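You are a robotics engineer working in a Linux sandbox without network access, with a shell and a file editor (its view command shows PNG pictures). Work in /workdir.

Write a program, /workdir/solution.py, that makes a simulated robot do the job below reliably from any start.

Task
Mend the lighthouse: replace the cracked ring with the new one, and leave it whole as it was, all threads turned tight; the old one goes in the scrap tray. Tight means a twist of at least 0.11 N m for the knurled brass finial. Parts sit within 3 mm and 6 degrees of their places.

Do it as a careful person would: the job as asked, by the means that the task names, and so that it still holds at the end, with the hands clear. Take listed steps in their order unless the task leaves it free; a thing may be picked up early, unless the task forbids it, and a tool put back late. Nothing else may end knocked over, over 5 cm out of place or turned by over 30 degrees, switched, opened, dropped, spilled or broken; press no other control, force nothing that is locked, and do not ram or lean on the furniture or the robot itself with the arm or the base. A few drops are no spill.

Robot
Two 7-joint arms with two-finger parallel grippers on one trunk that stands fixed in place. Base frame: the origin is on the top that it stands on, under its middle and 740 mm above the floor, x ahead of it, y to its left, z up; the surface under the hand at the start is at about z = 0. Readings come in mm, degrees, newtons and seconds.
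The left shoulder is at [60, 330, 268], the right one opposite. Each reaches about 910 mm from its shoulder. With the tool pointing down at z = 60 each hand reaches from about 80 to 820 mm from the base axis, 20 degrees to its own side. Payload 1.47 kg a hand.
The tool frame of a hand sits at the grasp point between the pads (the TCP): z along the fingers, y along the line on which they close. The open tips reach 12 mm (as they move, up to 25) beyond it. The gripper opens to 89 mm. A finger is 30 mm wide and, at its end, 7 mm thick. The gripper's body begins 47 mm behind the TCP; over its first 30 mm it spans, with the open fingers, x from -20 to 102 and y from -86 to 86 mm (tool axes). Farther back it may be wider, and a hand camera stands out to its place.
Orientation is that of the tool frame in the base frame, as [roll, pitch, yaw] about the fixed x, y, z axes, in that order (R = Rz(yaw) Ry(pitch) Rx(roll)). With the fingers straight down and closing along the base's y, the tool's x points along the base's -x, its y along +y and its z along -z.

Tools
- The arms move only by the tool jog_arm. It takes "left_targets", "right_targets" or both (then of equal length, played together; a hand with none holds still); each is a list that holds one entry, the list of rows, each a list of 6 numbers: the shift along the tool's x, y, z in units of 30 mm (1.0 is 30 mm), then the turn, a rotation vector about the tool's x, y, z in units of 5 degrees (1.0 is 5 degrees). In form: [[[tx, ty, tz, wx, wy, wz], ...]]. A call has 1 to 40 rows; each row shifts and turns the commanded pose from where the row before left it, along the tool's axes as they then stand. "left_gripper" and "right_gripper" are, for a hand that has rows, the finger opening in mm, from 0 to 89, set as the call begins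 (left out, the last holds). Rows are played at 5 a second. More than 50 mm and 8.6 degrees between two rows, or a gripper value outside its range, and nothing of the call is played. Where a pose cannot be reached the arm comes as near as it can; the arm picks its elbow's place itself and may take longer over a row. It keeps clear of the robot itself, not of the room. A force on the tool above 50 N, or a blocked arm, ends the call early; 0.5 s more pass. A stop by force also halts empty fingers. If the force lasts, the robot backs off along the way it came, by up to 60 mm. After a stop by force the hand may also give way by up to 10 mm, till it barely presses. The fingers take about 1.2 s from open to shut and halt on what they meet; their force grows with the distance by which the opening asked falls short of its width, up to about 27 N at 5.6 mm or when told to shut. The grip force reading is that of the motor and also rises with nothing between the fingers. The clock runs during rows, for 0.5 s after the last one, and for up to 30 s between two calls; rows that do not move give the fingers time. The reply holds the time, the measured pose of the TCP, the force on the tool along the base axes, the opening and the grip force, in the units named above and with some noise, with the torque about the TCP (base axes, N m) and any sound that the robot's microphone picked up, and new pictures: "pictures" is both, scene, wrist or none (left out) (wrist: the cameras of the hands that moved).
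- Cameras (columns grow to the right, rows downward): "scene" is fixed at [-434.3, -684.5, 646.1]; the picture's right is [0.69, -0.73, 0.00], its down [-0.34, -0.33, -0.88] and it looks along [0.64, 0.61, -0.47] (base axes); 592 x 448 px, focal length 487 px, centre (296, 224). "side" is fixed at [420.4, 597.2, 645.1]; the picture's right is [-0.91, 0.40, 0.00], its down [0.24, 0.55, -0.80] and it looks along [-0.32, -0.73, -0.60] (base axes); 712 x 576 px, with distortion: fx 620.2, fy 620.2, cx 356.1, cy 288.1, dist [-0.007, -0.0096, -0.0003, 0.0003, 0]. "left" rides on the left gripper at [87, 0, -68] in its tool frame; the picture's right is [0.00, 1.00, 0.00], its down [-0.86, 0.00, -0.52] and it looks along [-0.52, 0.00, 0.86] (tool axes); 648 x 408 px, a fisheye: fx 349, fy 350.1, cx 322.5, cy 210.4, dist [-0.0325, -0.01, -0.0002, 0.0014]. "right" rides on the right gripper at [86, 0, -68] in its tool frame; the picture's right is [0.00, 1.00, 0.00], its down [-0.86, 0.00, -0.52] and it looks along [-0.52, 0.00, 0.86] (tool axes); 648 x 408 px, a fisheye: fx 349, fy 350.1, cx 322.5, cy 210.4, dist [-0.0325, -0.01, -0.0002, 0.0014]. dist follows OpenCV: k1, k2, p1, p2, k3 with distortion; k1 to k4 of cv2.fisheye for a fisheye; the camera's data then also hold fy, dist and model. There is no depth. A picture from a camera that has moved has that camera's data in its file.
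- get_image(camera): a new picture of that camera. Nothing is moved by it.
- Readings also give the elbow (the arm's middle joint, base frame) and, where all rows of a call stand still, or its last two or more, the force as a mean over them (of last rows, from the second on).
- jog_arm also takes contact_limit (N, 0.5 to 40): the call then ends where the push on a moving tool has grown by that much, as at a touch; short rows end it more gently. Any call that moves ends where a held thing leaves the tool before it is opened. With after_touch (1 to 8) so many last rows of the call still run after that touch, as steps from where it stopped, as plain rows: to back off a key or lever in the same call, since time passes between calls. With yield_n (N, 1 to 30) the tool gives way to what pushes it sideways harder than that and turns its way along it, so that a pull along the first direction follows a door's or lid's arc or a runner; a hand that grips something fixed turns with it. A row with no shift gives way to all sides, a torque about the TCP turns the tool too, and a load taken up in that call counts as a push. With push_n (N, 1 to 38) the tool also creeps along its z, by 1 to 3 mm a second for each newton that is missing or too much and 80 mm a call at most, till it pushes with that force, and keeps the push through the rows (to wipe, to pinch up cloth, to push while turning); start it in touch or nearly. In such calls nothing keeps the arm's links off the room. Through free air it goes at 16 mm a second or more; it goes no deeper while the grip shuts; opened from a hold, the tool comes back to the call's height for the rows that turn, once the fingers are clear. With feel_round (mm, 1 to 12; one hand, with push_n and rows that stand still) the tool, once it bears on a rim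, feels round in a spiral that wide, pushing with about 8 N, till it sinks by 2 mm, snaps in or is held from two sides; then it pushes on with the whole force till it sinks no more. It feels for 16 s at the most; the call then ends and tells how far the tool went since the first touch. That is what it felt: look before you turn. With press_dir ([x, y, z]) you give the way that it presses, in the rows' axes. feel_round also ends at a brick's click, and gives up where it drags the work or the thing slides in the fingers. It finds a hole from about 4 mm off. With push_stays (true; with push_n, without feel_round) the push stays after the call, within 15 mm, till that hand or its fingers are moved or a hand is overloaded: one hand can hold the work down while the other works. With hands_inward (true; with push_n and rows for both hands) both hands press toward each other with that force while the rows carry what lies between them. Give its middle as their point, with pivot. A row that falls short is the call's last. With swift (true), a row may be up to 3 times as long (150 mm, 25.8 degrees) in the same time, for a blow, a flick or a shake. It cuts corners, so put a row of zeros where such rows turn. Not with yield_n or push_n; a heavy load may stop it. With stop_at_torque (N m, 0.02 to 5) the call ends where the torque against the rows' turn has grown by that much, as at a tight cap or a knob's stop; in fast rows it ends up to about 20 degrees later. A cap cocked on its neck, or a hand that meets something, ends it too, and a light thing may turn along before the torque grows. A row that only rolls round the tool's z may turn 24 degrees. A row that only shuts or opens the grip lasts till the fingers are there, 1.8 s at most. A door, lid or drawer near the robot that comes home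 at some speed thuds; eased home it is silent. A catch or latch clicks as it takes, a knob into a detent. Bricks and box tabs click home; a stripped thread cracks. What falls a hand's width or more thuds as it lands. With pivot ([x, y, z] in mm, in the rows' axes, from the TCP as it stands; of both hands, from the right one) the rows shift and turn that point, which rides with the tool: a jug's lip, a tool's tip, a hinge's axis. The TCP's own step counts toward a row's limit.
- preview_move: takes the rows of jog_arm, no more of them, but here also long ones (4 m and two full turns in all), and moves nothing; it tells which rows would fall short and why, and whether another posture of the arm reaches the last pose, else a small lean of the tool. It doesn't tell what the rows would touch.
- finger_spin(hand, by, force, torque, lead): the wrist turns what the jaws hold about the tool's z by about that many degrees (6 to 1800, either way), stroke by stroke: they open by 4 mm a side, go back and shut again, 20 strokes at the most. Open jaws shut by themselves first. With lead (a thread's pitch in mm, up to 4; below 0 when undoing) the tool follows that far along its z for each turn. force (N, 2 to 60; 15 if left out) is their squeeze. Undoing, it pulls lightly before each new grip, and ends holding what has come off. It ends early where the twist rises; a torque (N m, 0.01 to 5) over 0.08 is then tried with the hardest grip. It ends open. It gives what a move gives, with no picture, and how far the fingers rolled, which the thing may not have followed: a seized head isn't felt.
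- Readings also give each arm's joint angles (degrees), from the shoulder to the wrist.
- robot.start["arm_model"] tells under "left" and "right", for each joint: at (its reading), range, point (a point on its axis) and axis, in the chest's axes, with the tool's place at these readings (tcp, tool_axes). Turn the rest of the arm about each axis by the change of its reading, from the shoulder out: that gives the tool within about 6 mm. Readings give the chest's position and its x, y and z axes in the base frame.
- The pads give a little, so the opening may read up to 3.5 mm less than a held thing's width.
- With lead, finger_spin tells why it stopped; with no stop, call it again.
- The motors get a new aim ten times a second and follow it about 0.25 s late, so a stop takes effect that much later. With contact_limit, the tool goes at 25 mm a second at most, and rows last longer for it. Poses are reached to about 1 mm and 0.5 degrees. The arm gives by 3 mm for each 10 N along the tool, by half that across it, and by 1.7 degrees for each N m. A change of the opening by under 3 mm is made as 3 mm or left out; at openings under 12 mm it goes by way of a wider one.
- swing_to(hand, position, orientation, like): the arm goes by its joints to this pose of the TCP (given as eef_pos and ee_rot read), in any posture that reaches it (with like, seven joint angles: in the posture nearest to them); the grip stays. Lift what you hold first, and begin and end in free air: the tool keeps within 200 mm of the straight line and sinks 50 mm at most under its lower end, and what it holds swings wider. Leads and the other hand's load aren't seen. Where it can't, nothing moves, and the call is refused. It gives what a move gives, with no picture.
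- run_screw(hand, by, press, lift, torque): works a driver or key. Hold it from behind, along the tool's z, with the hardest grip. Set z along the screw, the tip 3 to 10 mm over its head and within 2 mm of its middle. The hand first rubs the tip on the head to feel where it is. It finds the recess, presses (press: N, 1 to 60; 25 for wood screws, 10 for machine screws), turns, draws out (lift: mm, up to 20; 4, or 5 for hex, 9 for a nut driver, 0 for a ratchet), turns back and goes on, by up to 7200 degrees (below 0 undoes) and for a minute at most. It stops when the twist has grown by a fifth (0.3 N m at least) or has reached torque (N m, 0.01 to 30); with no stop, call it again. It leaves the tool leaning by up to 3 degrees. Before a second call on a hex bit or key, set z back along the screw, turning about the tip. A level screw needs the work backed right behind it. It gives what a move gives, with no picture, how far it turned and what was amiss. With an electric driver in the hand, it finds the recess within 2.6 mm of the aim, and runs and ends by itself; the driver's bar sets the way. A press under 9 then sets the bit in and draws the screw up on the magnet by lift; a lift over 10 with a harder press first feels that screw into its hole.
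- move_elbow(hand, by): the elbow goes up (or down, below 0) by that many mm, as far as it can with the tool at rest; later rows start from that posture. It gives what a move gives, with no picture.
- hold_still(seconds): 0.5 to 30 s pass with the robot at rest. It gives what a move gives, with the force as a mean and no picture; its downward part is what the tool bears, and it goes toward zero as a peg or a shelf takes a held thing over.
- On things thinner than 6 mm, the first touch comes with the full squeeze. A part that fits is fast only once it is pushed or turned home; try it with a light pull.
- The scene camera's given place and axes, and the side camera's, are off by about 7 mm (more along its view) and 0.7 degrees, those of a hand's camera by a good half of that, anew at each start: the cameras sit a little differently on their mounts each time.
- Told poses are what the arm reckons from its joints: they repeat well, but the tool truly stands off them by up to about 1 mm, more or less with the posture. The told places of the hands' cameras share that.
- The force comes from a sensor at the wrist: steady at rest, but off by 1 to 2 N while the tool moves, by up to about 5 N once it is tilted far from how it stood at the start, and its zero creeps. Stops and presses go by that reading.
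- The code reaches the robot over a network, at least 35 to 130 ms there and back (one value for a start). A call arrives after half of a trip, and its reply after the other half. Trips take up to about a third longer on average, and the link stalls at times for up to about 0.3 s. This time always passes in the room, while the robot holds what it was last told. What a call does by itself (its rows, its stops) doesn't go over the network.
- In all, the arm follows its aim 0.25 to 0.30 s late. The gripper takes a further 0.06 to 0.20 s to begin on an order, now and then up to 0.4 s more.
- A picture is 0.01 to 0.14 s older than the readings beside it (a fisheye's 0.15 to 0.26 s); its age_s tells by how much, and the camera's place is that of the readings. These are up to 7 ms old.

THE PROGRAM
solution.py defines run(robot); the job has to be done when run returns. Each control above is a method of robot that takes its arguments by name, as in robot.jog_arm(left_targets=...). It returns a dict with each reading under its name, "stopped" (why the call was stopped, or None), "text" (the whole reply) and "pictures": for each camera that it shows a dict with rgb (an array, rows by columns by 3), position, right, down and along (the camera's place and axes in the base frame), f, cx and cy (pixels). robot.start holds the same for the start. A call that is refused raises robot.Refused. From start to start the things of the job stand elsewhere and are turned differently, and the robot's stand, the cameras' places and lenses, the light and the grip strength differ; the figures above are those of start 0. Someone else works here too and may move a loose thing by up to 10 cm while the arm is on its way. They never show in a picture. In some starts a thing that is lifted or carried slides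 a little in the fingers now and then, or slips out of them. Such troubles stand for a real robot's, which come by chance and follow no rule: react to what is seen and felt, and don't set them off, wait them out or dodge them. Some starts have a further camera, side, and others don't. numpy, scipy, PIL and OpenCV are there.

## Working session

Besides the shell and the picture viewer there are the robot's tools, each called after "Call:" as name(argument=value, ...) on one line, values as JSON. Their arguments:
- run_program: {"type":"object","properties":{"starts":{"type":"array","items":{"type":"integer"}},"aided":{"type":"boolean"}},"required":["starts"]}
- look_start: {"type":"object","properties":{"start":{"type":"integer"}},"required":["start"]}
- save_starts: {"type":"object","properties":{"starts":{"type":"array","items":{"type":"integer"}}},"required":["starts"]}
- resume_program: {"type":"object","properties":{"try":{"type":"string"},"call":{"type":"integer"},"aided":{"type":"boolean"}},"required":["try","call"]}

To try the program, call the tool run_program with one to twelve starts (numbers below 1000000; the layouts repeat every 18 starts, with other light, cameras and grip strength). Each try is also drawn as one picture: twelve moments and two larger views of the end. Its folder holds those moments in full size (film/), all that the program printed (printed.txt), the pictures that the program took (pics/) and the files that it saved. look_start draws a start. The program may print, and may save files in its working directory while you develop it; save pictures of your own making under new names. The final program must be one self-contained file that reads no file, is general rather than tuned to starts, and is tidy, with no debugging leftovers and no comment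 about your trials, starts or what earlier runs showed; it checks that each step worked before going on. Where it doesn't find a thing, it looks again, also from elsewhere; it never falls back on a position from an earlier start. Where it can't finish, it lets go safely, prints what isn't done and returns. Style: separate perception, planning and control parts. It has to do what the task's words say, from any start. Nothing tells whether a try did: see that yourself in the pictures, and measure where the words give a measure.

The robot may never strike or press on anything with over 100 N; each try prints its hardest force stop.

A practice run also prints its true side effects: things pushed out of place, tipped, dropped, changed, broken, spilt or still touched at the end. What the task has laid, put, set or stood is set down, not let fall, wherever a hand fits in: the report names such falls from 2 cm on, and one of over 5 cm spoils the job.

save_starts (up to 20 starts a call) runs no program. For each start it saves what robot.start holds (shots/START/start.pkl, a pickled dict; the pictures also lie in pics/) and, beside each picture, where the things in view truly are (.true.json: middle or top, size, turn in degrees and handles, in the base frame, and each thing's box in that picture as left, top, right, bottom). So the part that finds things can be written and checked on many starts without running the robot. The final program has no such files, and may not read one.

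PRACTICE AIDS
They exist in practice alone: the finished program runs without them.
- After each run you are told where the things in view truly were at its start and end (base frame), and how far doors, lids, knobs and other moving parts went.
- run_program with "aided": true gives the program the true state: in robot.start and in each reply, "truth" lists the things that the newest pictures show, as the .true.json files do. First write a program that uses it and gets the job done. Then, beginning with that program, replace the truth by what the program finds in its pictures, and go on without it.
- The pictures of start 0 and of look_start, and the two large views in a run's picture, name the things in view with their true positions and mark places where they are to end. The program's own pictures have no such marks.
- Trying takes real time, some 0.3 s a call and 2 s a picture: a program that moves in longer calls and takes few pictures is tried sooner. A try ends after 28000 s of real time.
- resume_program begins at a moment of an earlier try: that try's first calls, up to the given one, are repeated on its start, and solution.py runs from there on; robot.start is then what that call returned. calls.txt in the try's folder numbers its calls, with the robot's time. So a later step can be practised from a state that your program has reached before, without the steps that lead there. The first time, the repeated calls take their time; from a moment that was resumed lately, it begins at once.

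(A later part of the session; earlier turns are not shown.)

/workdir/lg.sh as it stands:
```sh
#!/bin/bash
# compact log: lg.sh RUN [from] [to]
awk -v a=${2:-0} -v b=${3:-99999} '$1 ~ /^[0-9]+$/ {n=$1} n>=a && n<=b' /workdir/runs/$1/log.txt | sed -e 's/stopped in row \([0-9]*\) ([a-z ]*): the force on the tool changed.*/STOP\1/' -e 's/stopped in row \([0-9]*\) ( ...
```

```bash
cd /workdir && grep "STEP" runs/016_start6/log.txt; ./lg.sh 016_start6 20 45;  ./lg.sh 016_start6 340 420 | grep -v mean_twist; tail -n 12 runs/008_start3/printed.txt runs/009_start3/printed.txt | cut -c1-250
```

```text
STEP 0 survey after call 0
STEP 1 bring finial table after call 42
STEP 2 bring roof table after call 115
STEP 3 bring lantern table after call 135
STEP 4 bring gallery table after call 154
STEP 5 bring cracked ring tray after call 182
STEP 6 bring new ring rod after call 211
STEP 7 bring gallery rod after call 259
STEP 8 bring lantern rod after call 298
STEP 9 bring roof rod after call 324
STEP 10 bring finial rod after call 355
STEP 11 tighten after call 379
STEP 12 check_scrap after call 479
20   preview no: right hand would fall short: row 9,10,11,12,13,14 (row 9: the arm is stretched; short by 11.0 mm and 1.0 degrees; no clear posture reaches the la
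21   preview no: right hand would fall short: row 9,10,11,12,13,14 (row 9: the arm is stretched; short by 11.0 mm and 0.0 degrees; no clear posture reaches the la
22   preview no: right hand would fall short: row 9,10,11,12,13,14 (row 9: the arm is stretched; short by 11.0 mm and 1.0 degrees; no clear posture reaches the la
23   preview no: right hand would fall short: row 9,10,11,12,13,14 (row 9: the arm is stretched; short by 12.0 mm and 0.0 degrees; no clear posture reaches the la
24   preview no: right hand would fall short: row 9,10,11,12,13,14 (row 9: the arm is stretched; short by 12.0 mm and 2.0 degrees; no clear posture reaches the la
25   preview no: right hand would fall short: row 9,10,11,12,13,14 (row 9: the arm is stretched; short by 11.0 mm and 0.0 degrees; no clear posture reaches the la
26   preview no: right hand would fall short: row 9,10,11,12,13,14 (row 9: the arm is stretched; short by 13.0 mm and 2.0 degrees; no clear posture reaches the la
28 41.6 l go<travel [207.3,383.3,344.3] [-0.3,20.1] F [0.1,0.2,0.1] T 0.0 op 88.9 0.0 
PIC 4 look<find<survey
   fit red [267.4 376.5   0. ] 0.92 moved 7.6 err [-2.6 -1.5  0. ] tilt 0 yaw 126.0
31 45.6 l go<rest [400.5,362.2,399.6] [0.3,-0.1] F [0.0,0.2,0.0] T 0.0 op 88.9 0.0 
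32   preview no: right hand would fall short: row 10 (row 10: the arm is stretched; short by 15.0 mm and 1.0 degrees; another posture of the arm reaches the last pose)
33   preview no: right hand would fall short: row 10 (row 10: the arm is stretched; short by 17.0 mm and 1.0 degrees; another posture of the arm reaches the last pose)
34   preview no: right hand would fall short: row 10 (row 10: the arm is stretched; short by 17.0 mm and 2.0 degrees; another posture of the arm reaches the last pose)
35   preview no: right hand would fall short: row 10 (row 10: the arm is stretched; short by 17.0 mm and 1.0 degrees; another posture of the arm reaches the last pose)
36   preview no: right hand would fall short: row 10 (row 10: the arm is stretched; short by 17.0 mm and 2.0 degrees; another posture of the arm reaches the last pose)
37   preview no: right hand would fall short: row 10 (row 10: the arm is stretched; short by 15.0 mm and 0.0 degrees; another posture of the arm reaches the last pose)
38   preview no: right hand would fall short: row 10 (row 10: the arm is stretched; short by 15.0 mm and 2.0 degrees; another posture of the arm reaches the last pose)
40 49.0 l go<travel [235.4,254.8,344.1] [-0.3,-23.2] F [0.2,0.2,-0.1] T 0.01 op 88.9 0.0 
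PIC 5 look<survey
   fit blue [237.2 250.8   0. ] 0.91 moved 3.5 err [-2.8  0.8  0. ] tilt 0 yaw -90.0
STEP 1 bring finial table after call 42
43 53.1 l go<rest [400.4,362.7,399.9] [0.2,-0.2] F [0.0,0.1,-0.2] T 0.0 op 88.9 0.0 
44   preview no: right hand would fall short: row 11,12,13,14,15,16,17,18,19,20 (row 11: joint 4 at its end (1 is at the shoulder); short by 27.0 mm and 0.0 d
45   preview no: right hand would fall short: row 20 (row 20: the arm would meet the other arm; short by 0.0 mm and 16.0 degrees; no clear posture reaches the last pos
341 577.8 l go<trim [237.2,251.4,176.6] [0.2,5.7] F [-0.5,-0.3,0.4] T -0.01 op 48.1 22.8 
342 581.6 l feel<slide [237.6,251.0,158.8] [0.3,5.7] F [-0.6,-0.3,0.7] T -0.01 op 48.1 23.1 STOP16
343 582.7 l wait<relieve<slide<thread_on [237.6,251.0,158.8] [0.3,5.7] F [-0.8,-0.3,0.5] T -0.01 op 48.1 22.8 
344 583.9 l feel<slide [237.6,251.0,158.8] [0.3,5.7] F [-0.9,-0.2,0.5] T -0.01 op 48.1 23.1 
345 584.9 l feel<slide [237.6,251.0,158.7] [0.3,5.7] F [-1.0,-0.5,0.1] T -0.01 op 48.1 23.1 STOP2
346 585.9 l wait<relieve<slide<thread_on [237.6,250.8,158.6] [0.2,5.7] F [-0.7,-0.2,0.1] T -0.02 op 48.1 22.9 
347 587.9 l feel<slide [237.3,251.1,149.9] [0.3,5.7] F [-0.5,-0.2,0.3] T -0.01 op 48.1 22.6 
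348 590.2 l feel<slide [237.5,250.8,142.1] [0.3,5.7] F [-0.6,-0.2,0.7] T -0.01 op 48.1 22.2 STOP9
349 591.4 l wait<relieve<slide<thread_on [237.5,250.8,142.1] [0.3,5.7] F [-0.7,-0.2,0.5] T -0.01 op 48.1 22.6 
350 592.4 l feel<slide [237.6,250.6,142.2] [0.2,5.6] F [-0.8,0.0,1.1] T -0.01 op 48.1 22.0 STOP2
351 593.5 l wait<relieve<slide<thread_on [237.6,250.6,142.2] [0.2,5.7] F [-0.6,-0.3,0.9] T -0.01 op 48.1 22.0 
352 594.9 l set_fingers<let_go<thread_on [237.6,250.6,142.1] [0.2,5.7] F [-0.6,-0.4,0.5] T -0.01 op 63.7 0.1 
353 596.2 l go<come_out [236.5,251.7,195.0] [0.3,5.7] F [-0.6,-0.4,0.4] T -0.01 op 63.7 0.0 
PIC 46 look<thread_on
   fit blue [236.8 251.    0. ] 0.76 moved 0.1 err [-0.2 -0.   0. ] tilt 0 yaw -60.0
   onrod green [237.6 250.8 117.3] 0.95 err [-0.4 -0.2  0.3] tilt 0 yaw -61.0
STEP 10 bring finial rod after call 355
358 600.9 l go<travel [419.5,368.2,132.1] [0.1,6.0] F [-0.6,-0.2,0.4] T -0.01 op 38.7 0.1 
PIC 47 look<take
   fit yellow [418.8 368.9   0. ] 0.96 moved 0.2 err [-0.2 -0.1  0. ] tilt 0 yaw 14.0
361 607.2 l feel<go_in [419.8,368.3,27.2] [0.0,6.3] F [-0.4,-0.4,0.4] T -0.01 op 38.7 0.0 
PIC 48 look<take
   fit yellow [418.8 368.7   0. ] 0.82 moved 0.2 err [-0.2 -0.3  0. ] tilt 0 yaw 14.0
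364 609.7 l go<trim [418.3,368.8,27.4] [0.0,6.3] F [-0.5,-0.4,0.3] T -0.01 op 38.7 0.1 
365 611.2 l set_fingers<take [418.3,368.7,27.4] [0.0,6.3] F [-0.5,-0.5,0.4] T -0.01 op 22.9 22.5 
366 613.0 l go<come_out [418.8,368.9,132.7] [0.0,6.3] F [-0.4,-0.3,-0.1] T -0.02 op 22.9 23.2 
368 616.8 l go<travel [237.2,250.2,197.0] [-0.1,75.8] F [-0.3,-0.3,0.0] T -0.01 op 22.9 23.4 
PIC 49 look<aim<thread_on
   held yellow [-0.2 -0.  27.8] 0.2 score 0.70 change [-0.7 -0.   0.4] err [0.1 0.1 0.8] tilt 0 yaw 83.0
   fit blue [236.6 251.    0. ] 0.76 moved 0.2 err [-0.4  0.   0. ] tilt 0 yaw -60.0
371 619.4 l go<trim [236.6,251.2,179.6] [0.4,76.2] F [-0.4,-0.4,0.0] T -0.01 op 22.9 23.4 
372 620.5 l go<trim [236.6,251.6,178.4] [0.4,75.7] F [-0.5,-0.5,0.0] T -0.01 op 22.9 22.8 
373 623.0 l feel<slide [236.8,251.4,170.3] [0.4,75.7] F [-0.7,-0.4,0.9] T -0.01 op 22.9 23.0 STOP9
374 624.0 l wait<relieve<slide<thread_on [236.8,251.4,170.3] [0.4,75.7] F [-0.6,-0.3,0.6] T -0.01 op 22.9 22.8 
375 625.1 l feel<slide [236.8,251.4,170.3] [0.4,75.7] F [-0.7,-0.4,0.8] T -0.01 op 22.9 22.6 STOP3
376 626.2 l wait<relieve<slide<thread_on [236.8,251.4,170.3] [0.4,75.7] F [-0.6,-0.4,0.6] T -0.01 op 22.9 23.0 
377 629.4 l roll<thread_on [236.7,251.3,169.8] [-0.3,-104.3] F [-1.7,-4.3,0.1] T -0.01 op 22.9 23.0 
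378 630.7 l set_fingers<thread_on [237.0,252.0,169.5] [-0.3,-104.3] F [-0.6,-0.5,0.3] T -0.01 op 35.9 0.0 
379 631.9 l go<come_out [236.4,250.8,197.4] [-0.3,-104.3] F [-0.6,-0.4,0.4] T -0.02 op 35.9 0.0 
STEP 11 tighten after call 379
381 638.0 l go<travel [236.5,251.1,197.9] [-0.3,65.8] F [-0.3,-0.5,0.5] T -0.02 op 35.9 0.1 
PIC 50 look<tighten
   fit blue [236.9 250.9   0. ] 0.75 moved 0.3 err [-0.1 -0.1  0. ] tilt 0 yaw -60.0
   onrod yellow [236.9 250.9 142.1] 0.90 err [-0.1 -0.1  0.1] tilt 0 yaw -96.0
384 641.9 l feel<go_in [236.7,250.7,163.1] [0.2,66.3] F [-0.4,-0.4,0.4] T -0.01 op 35.9 0.1 
385 646.1 l roll<stroke<tighten [237.0,251.1,162.3] [0.2,-114.1] F [-1.9,4.1,3.8] T 0.01 op 22.9 22.8 
386 650.1 l roll<roll_back<tighten [236.9,250.6,162.3] [0.3,66.5] F [-0.6,-0.5,0.3] T -0.01 op 34.8 0.1 
387 654.7 l roll<stroke<tighten [237.1,251.3,162.0] [-0.1,-114.0] F [0.0,4.2,1.0] T 0.0 op 22.9 22.9 
388 658.7 l roll<roll_back<tighten [236.9,250.0,162.6] [0.0,66.1] F [-0.4,-0.4,0.2] T -0.02 op 34.8 0.2 
389 663.9 l roll<stroke<tighten [237.3,251.4,161.7] [0.0,-114.1] F [-0.2,4.3,1.2] T 0.01 op 22.9 23.3 
390 667.7 l roll<roll_back<tighten [237.2,250.1,162.7] [0.0,66.0] F [-0.2,-0.4,0.2] T -0.02 op 34.8 0.1 
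391 672.6 l roll<stroke<tighten [237.2,251.4,162.0] [-0.1,-114.3] F [-0.4,4.6,1.0] T 0.01 op 22.9 22.5 
392 676.6 l roll<roll_back<tighten [237.0,250.0,162.6] [-0.1,66.4] F [-0.5,-0.2,0.5] T -0.02 op 34.8 0.0 
393 681.2 l roll<stroke<tighten [237.3,251.0,161.9] [0.1,-113.9] F [-0.4,4.5,1.4] T -0.01 op 22.9 23.0 
394 685.2 l roll<roll_back<tighten [237.0,250.4,162.7] [0.1,66.1] F [-0.5,-0.3,0.3] T -0.02 op 34.8 0.0 
395 689.6 l roll<stroke<tighten [237.3,250.8,162.1] [0.0,-114.0] F [0.5,4.0,0.7] T 0.01 op 22.9 22.7 
396 693.2 l roll<roll_back<tighten [236.7,250.6,162.5] [0.2,65.9] F [-0.5,-0.1,0.3] T -0.01 op 34.8 0.1 
397 697.0 l roll<stroke<tighten [237.3,251.0,162.0] [-0.1,-113.9] F [0.2,-0.3,0.4] T -0.03 op 22.9 23.1 
398 700.5 l roll<roll_back<tighten [237.0,250.6,162.1] [0.2,65.8] F [-0.3,-0.2,0.4] T -0.01 op 34.8 0.0 
399 704.9 l roll<stroke<tighten [237.3,251.0,161.6] [-0.2,-114.2] F [-0.6,-0.2,0.2] T -0.03 op 22.9 23.6 
400 708.5 l roll<roll_back<tighten [236.9,250.8,162.3] [0.0,65.8] F [-0.5,-0.1,0.4] T -0.01 op 34.8 0.0 
401 712.9 l roll<stroke<tighten [237.2,250.7,161.7] [0.0,-113.9] F [-0.6,-0.1,0.4] T -0.03 op 22.9 22.3 
402 716.5 l roll<roll_back<tighten [237.0,250.8,162.5] [0.1,65.7] F [-0.6,-0.4,0.5] T -0.02 op 34.8 0.0 
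403 721.0 l roll<stroke<tighten [237.2,250.8,161.8] [0.0,-114.2] F [-0.1,-1.1,0.3] T -0.03 op 22.9 23.3 
404 724.6 l roll<roll_back<tighten [236.9,250.6,162.3] [0.0,66.0] F [-0.6,-0.3,0.2] T -0.01 op 34.8 0.1 
405 729.1 l roll<stroke<tighten [237.3,251.0,161.8] [0.0,-113.5] F [0.1,-0.5,0.5] T -0.07 op 22.9 23.3 STOP12 the torque grew by the amount asked; th
406 732.7 l roll<roll_back<wring [237.2,250.6,163.0] [0.2,66.0] F [-0.3,-0.2,0.3] T -0.02 op 34.8 0.1 
409 736.4 l set_fingers<wring<tighten [237.1,250.6,163.0] [0.2,66.0] F [-1.1,0.0,0.6] T 0.01 op 22.9 22.8 
410 737.5 l roll<wring<tighten [237.1,250.6,162.9] [0.2,60.5] F [-1.1,0.4,0.5] T 0.11 op 22.9 22.9 
413 740.8 l roll<wring<tighten [237.1,250.6,162.8] [0.2,54.4] F [-0.5,-0.2,0.6] T 0.09 op 22.9 22.3 
416 744.1 l roll<wring<tighten [237.1,250.7,162.6] [0.2,48.3] F [1.0,-0.8,0.4] T 0.03 op 22.9 23.2 
419 747.4 l roll<wring<tighten [237.2,250.7,162.5] [0.2,42.4] F [-0.4,-0.3,0.6] T 0.12 op 22.9 23.0 
==> runs/008_start3/printed.txt <==
tight [240.1, -50.3, 169.4] 113.9 [-0.2, 0.3, 0.6] 0.14 22.9 628.6  []
   truth ('finial', [240.0, -50.0, 148.0], 78.0, 0) ('rock', [240.0, -50.0, 73.0], -90.0, 0) ('roof', [240.0, -50.0, 127.0], -91.0, 0) ('lantern', [240.0, -50.0, 103.0], -90.0, 0) ('gallery', [240.0, -50.0, 92.0], -90.0, 0) ('new', [241.0, -50.0, 67.
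tight [240.0, -50.3, 169.3] 111.1 [0.3, -0.9, 0.3] 0.09 22.9 630.3  []
tight [240.0, -50.3, 169.3] 108.1 [0.1, 0.0, 0.3] 0.11 22.9 631.9  []
tight [240.0, -50.1, 169.3] 105.2 [0.1, -0.8, 0.4] 0.12 22.9 633.5  []
   truth ('finial', [240.0, -50.0, 148.0], 78.0, 0) ('rock', [240.0, -50.0, 73.0], -90.0, 0) ('roof', [240.0, -50.0, 127.0], -91.0, 0) ('lantern', [240.0, -50.0, 103.0], -90.0, 0) ('gallery', [240.0, -50.0, 92.0], -90.0, 0) ('new', [241.0, -50.0, 67.
tight [240.1, -50.3, 169.3] 102.1 [0.4, -1.0, 0.3] 0.09 22.9 635.2  []
tight [240.1, -50.1, 169.3] 98.9 [0.0, -0.7, 1.0] 0.09 22.9 636.8  []
tight [240.0, -50.3, 169.3] 95.9 [0.8, 2.3, 0.2] 0.05 22.9 638.4  []
   truth ('finial', [240.0, -50.0, 148.0], 77.0, 0) ('rock', [240.0, -50.0, 73.0], -90.0, 0) ('roof', [240.0, -50.0, 127.0], -91.0, 0) ('lantern', [240.0, -50.0, 103.0], -90.0, 0) ('gallery', [240.0, -50.0, 92.0], -90.0, 0) ('new', [241.0, -50.0, 67.
tight [240.1, -50.5, 169.3] 93.0 [0.1, -0.6, 0.6] 0.13 22.9 640.1  []
tight [240.0, -50.5, 169.3] 89.9 [0.1, -1.1, 0.7] 0.09 22.9 641.7  []

==> runs/009_start3/printed.txt <==
grip 36 35.7 0.2 [-0.1, -0.7, 0.3] [0.08, -0.03, -0.01] [239.7, -50.1, 160.8]
move right [240.  -50.2 163. ] err [ 0.5 -0.4  0.3] 0.3 F [-0.2, -0.8, 0.2] T [0.1, -0.04, 0.0] op 35.7 0.0 J7 -64.5 
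   | fingers rolled: 20.0
   | strokes: 2
   | stopped: the twist at the wrist rose to the torque asked for
   t 686.8 the twist at the wrist rose to the torque asked for [('right', [239.6, -50.9, 162.5], [180.0, -0.3, 87.7], [0.1, -0.3, 0.5], [0.03, 0.01, -0.01], 34.9, 0.1)]
spin [239.6, -50.9, 162.5] 87.7 [0.1, -0.3, 0.5] -0.01 34.9 0.1 686.8 the twist at the wrist rose to the torque asked for YAW [-91.0, 81.0]
   | fingers rolled: 1.0
   | strokes: 2
   | stopped: the twist at the wrist rose to the torque asked for
   t 700.2 the twist at the wrist rose to the torque asked for [('right', [239.6, -50.8, 162.3], [-180.0, -0.3, 82.2], [-0.2, -0.5, 0.5], [0.05, -0.04, -0.01], 34.9, 0.0)]
spin [239.6, -50.8, 162.3] 82.2 [-0.2, -0.5, 0.5] -0.01 34.9 0.0 700.2 the twist at the wrist rose to the torque asked for YAW [-91.0, 79.0]
```

```bash
cd /workdir && ls && wc -l src/* dev/*.py && cat build.sh lg.sh
```

```text
build.sh
dev
lg.sh
pics
runs
shots
solution.py
src
start0
tools.py
v
    60 src/a_head.py
   152 src/b_models.py
   431 src/c_see.py
   272 src/d_plan.py
   159 src/e_arm.py
   433 src/f_job.py
    53 dev/base.py
    14 dev/col.py
    24 dev/e1.py
    52 dev/e10.py
    46 dev/e11.py
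    27 dev/e12.py
    23 dev/e2.py
    22 dev/e3.py
    24 dev/e4.py
    29 dev/e5.py
    12 dev/e6.py
    20 dev/e7.py
    18 dev/e8.py
    38 dev/e9.py
    10 dev/ed.py
    90 dev/log.py
    61 dev/p1.py
    13 dev/p2.py
    15 dev/p3.py
    32 dev/p4.py
    51 dev/p5.py
    37 dev/p6.py
    29 dev/q.py
     5 dev/q1.py
    18 dev/q2.py
    15 dev/q3.py
    29 dev/q4.py
    15 dev/q5.py
    12 dev/q6.py
    11 dev/q7.py
  2352 total
#!/bin/bash
cd /workdir
python3 - "$@" <<'P'
import glob,sys
s='\n\n\n'.join(open(f).read().strip('\n') for f in sorted(glob.glob('src/[a-z]_*.py')))+'\n'
for extra in sys.argv[1:]: s+=open(f'dev/{extra}.py').read()
open('solution.py','w').write(s)
compile(s,'solution.py','exec')
print(len(s.split('\n')),'lines')
P
#!/bin/bash
# compact log: lg.sh RUN [from] [to]
awk -v a=${2:-0} -v b=${3:-99999} '$1 ~ /^[0-9]+$/ {n=$1} n>=a && n<=b' /workdir/runs/$1/log.txt | sed -e 's/stopped in row \([0-9]*\) ([a-z ]*): the force on the tool changed.*/STOP\1/' -e 's/stopped in row \([0-9]*\) ([a-z ]*): /STOP\1 /' -e 's/ J7 [-0-9.]*//' -e 's/\[-\?1[78][0-9.]*, \([-0-9.]*, [-0-9.]*\)\] F/[\1] F/' -e 's/, /,/g' -e 's/<\(fetch\|bring\)//g' | cut -c1-${W:-175}
```

```bash
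cd /workdir && cat src/a_head.py src/b_models.py
```

```text
"""Mend the lighthouse: swap the cracked ring for the new one and screw the finial tight.

The file has four parts: the models of the things, perception, planning and control.
Lengths are in mm and angles in degrees, in the base frame unless a name says otherwise.
"""
from dataclasses import dataclass, field, replace

import cv2
import numpy as np
from scipy.optimize import least_squares
from scipy.spatial.transform import Rotation

UP = np.array([0.0, 0.0, 1.0])


class Trouble(Exception):
    """A step did not work out."""


def wrap(angle, period=360.0):
    return (angle + period / 2) % period - period / 2


def heading(angle):
    """Level unit vector (or vectors) at this azimuth."""
    a = np.radians(angle)
    return np.stack([np.cos(a), np.sin(a), np.zeros_like(a)], -1)


def azimuth(v):
    return np.degrees(np.arctan2(v[..., 1], v[..., 0]))


def unit(v):
    return v / np.maximum(np.linalg.norm(v, axis=-1, keepdims=True), 1e-9)


def at(xy, z):
    return np.array([xy[0], xy[1], z], float)


def gap(a, b):
    """Level distance between two places."""
    return float(np.hypot(a[0] - b[0], a[1] - b[1]))


def circle(radius, z=0.0, n=48):
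    return radius * heading(np.arange(n) * 360.0 / n) + z * UP


def turned(angle):
    return Rotation.from_euler('z', angle, degrees=True).as_matrix()


def frame_along(axis):
    """A rotation whose z is this axis."""
    side = unit(np.cross([0.0, 1.0, 0.0] if abs(axis[1]) < 0.9 else [1.0, 0.0, 0.0], axis))
    return np.column_stack([side, np.cross(axis, side), axis])


# ======================================================================================
# Models of the things
# ======================================================================================

@dataclass(frozen=True)
class Shape:
    """A round thing as the camera sees it; profiles are (radius, height) pairs."""
    colour: str
    profile: tuple            # outline of the coloured body
    marks: tuple = ()         # circles that show on its top
    framed: bool = False      # pale trim lies round the colour, so its edges are told by hue
    flats: tuple = (0, 0)     # half lengths of the straight sides of an oblong thing
    bare: float = 0.0         # radius within which the colour is missing

    @property
    def radius(self):
        return max(r for r, _ in self.profile) + min(self.flats)

    @property
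    def height(self):
        return max(z for _, z in self.profile)

    def body(self):
        points = np.vstack([circle(r, z, 90) for r, z in self.profile])
        return points + np.sign(points) * at(self.flats, 0)


@dataclass(frozen=True)
class Kind:
    """A part of the lighthouse and the way in which it is held."""
    shape: Shape
    seat: float               # height of its underside in the finished lighthouse
    width: float              # finger opening when it is held
    grip: tuple               # middle of its underside in the tool frame: x, z
    tilt: float = 0.0         # lean of the hand while the part is upright
    period: float = 360.0     # turn after which it looks the same
    spare: float = 16.0       # how much wider than it the fingers open to take it


SEA = Shape('blue', ((69.9, 9.8),), bare=56)
TRAY = Shape('grey', ((8, 25),), framed=True, flats=(57, 47))
RING = Kind(Shape('red', ((27.5, 0), (23.5, 30)), ((23.5, 30), (3.5, 30))),
            seat=52, width=52.5, grip=(-7.5, 29.9), tilt=-30, period=90, spare=23)
GALLERY = Kind(Shape('dark', ((26, 0), (28.8, 2.3), (28.6, 20)), ((3.5, 7.4),)),
               seat=82, width=57.5, grip=(0, 24.4))
LANTERN = Kind(Shape('yellow', ((17.3, 4.8), (16.8, 28)), ((16.8, 28), (3.5, 28)), framed=True),
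               seat=89, width=34.9, grip=(0, 39.4))
ROOF = Kind(Shape('green', ((23.9, 0), (23.9, 9), (6, 20)), ((23.9, 9), (3.5, 20))),
            seat=117, width=47.7, grip=(0, 24.7))
FINIAL = Kind(Shape('yellow', ((11.2, 4.1), (11.2, 14.1), (0.3, 22)), ((11.2, 14.1),)),
              seat=137, width=22.9, grip=(0, 27.5))

ROCK_RADIUS, ROCK_HEIGHT = 75.0, 24.0
ROD_TOP = 146.0
THREAD_PITCH, THREAD_START = 1.0, 143.0     # the finial's underside lies there before it is screwed on
TIGHT = 0.11                  # N m
TRAY_FLOOR = 4.0
WINDOW_HEIGHTS = np.arange(12.0, 18.5)


def hand_frame(az, tilt):
    """Tool axes with the fingers down and the camera toward az; tilt leans the wrist that way."""
    return Rotation.from_euler('yxz', [-tilt, 180, az], degrees=True).as_matrix()


@dataclass(frozen=True)
class Stance:
    """A pose of the tool. az is not wrapped: less the arm's bearing, it is the wrist's roll."""
    point: np.ndarray
    az: float
    tilt: float = 0.0

    @property
    def frame(self):
        return hand_frame(self.az, self.tilt)

    def shifted(self, by):
        return replace(self, point=self.point + by)

    def at_height(self, z):
        return replace(self, point=at(self.point, z))


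@dataclass(frozen=True)
class Hold:
    """How a part lies in the fingers."""
    offset: np.ndarray        # middle of its underside, in the tool frame
    tilt: float               # lean of the hand at which the part is upright

    @staticmethod
    def usual(kind):
        return Hold(np.array([kind.grip[0], 0, kind.grip[1]]), kind.tilt)

    def pose(self, origin, frame):
        """Origin and axes of the part, given those of the tool."""
        return origin + frame @ self.offset, frame @ hand_frame(0, self.tilt).T

    def stance(self, place, az):
        """The stance in which the part stands upright at this place."""
        return Stance(place - hand_frame(az, self.tilt) @ self.offset, az, self.tilt)


def tip_reach(opening):
    """How far the finger tips stand out beyond the TCP."""
    return 12.7 + 55 * (np.sqrt(1 - ((opening / 2 - 8.9) / 55) ** 2) - 0.7643)


def finger_pieces(opening):
    """Corners of the fingers and their links in the tool frame, as convex pieces."""
    tip = tip_reach(opening)
    pad = ((15, 0, tip), (15, 8, tip), (15, 0, tip - 42), (15, 11, tip - 42))
    shank = ((9, 8, tip - 8), (11, 20, tip - 38), (11, 0, -47), (11, 22, -47))
    link = ((13, 0, tip - 42), (13, 24, tip - 42), (13, 0, -47), (13, 44, -47))
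    return [np.array([[sx * x, side * (opening / 2 + out), z] for x, out, z in piece for sx in (-1, 1)])
            for piece in (pad, shank, link) for side in (-1, 1)]


def box_points(xs, ys, zs, spacing=22.0):
    lines = [np.linspace(low, high, int(np.ceil((high - low) / spacing)) + 1) for low, high in (xs, ys, zs)]
    return np.stack(np.meshgrid(*lines), -1).reshape(-1, 3)


def hand_points(opening):
    """Points that span the fingers, the gripper, its camera and the wrist, in the tool frame."""
    return np.vstack(finger_pieces(opening)
                     + [box_points((-20, 20), (-86, 86), (-47, -47)), box_points((40, 104), (-32, 32), (-77, -50))]
                     + [circle(50, z, 12) for z in (-95, -140, -190, -250)])


@dataclass(frozen=True)
class Block:
    """Something that the hand keeps clear of: an upright cylinder or a rounded box."""
    place: np.ndarray         # middle of its underside
    radius: float
    height: float
    flats: tuple = (0, 0)
    yaw: float = 0.0

    def level_distance(self, points):
        q = (points - self.place) @ turned(self.yaw) if self.yaw else points - self.place
        return np.linalg.norm(np.maximum(abs(q[..., :2]) - self.flats, 0), axis=-1) - self.radius

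    def distance(self, points):
        level = self.level_distance(points)
        upright = abs(points[..., 2] - self.place[2] - self.height / 2) - self.height / 2
        return np.hypot(np.maximum(level, 0), np.maximum(upright, 0)) + np.minimum(np.maximum(level, upright), 0)


SHOULDERS = {'left': at((60, 330), 0), 'right': at((60, -330), 0)}
ROBOT_BLOCKS = [Block(at((0, 0), 0), 45, 80), Block(at((-18, 0), 80), 4, 20, (92, 24))] \
    + [Block(at((-9 - 18 * k, 0), 100 + 75 * k), 20, 75) for k in range(4)] \
    + [Block(shoulder, 62, 330) for shoulder in SHOULDERS.values()]
```

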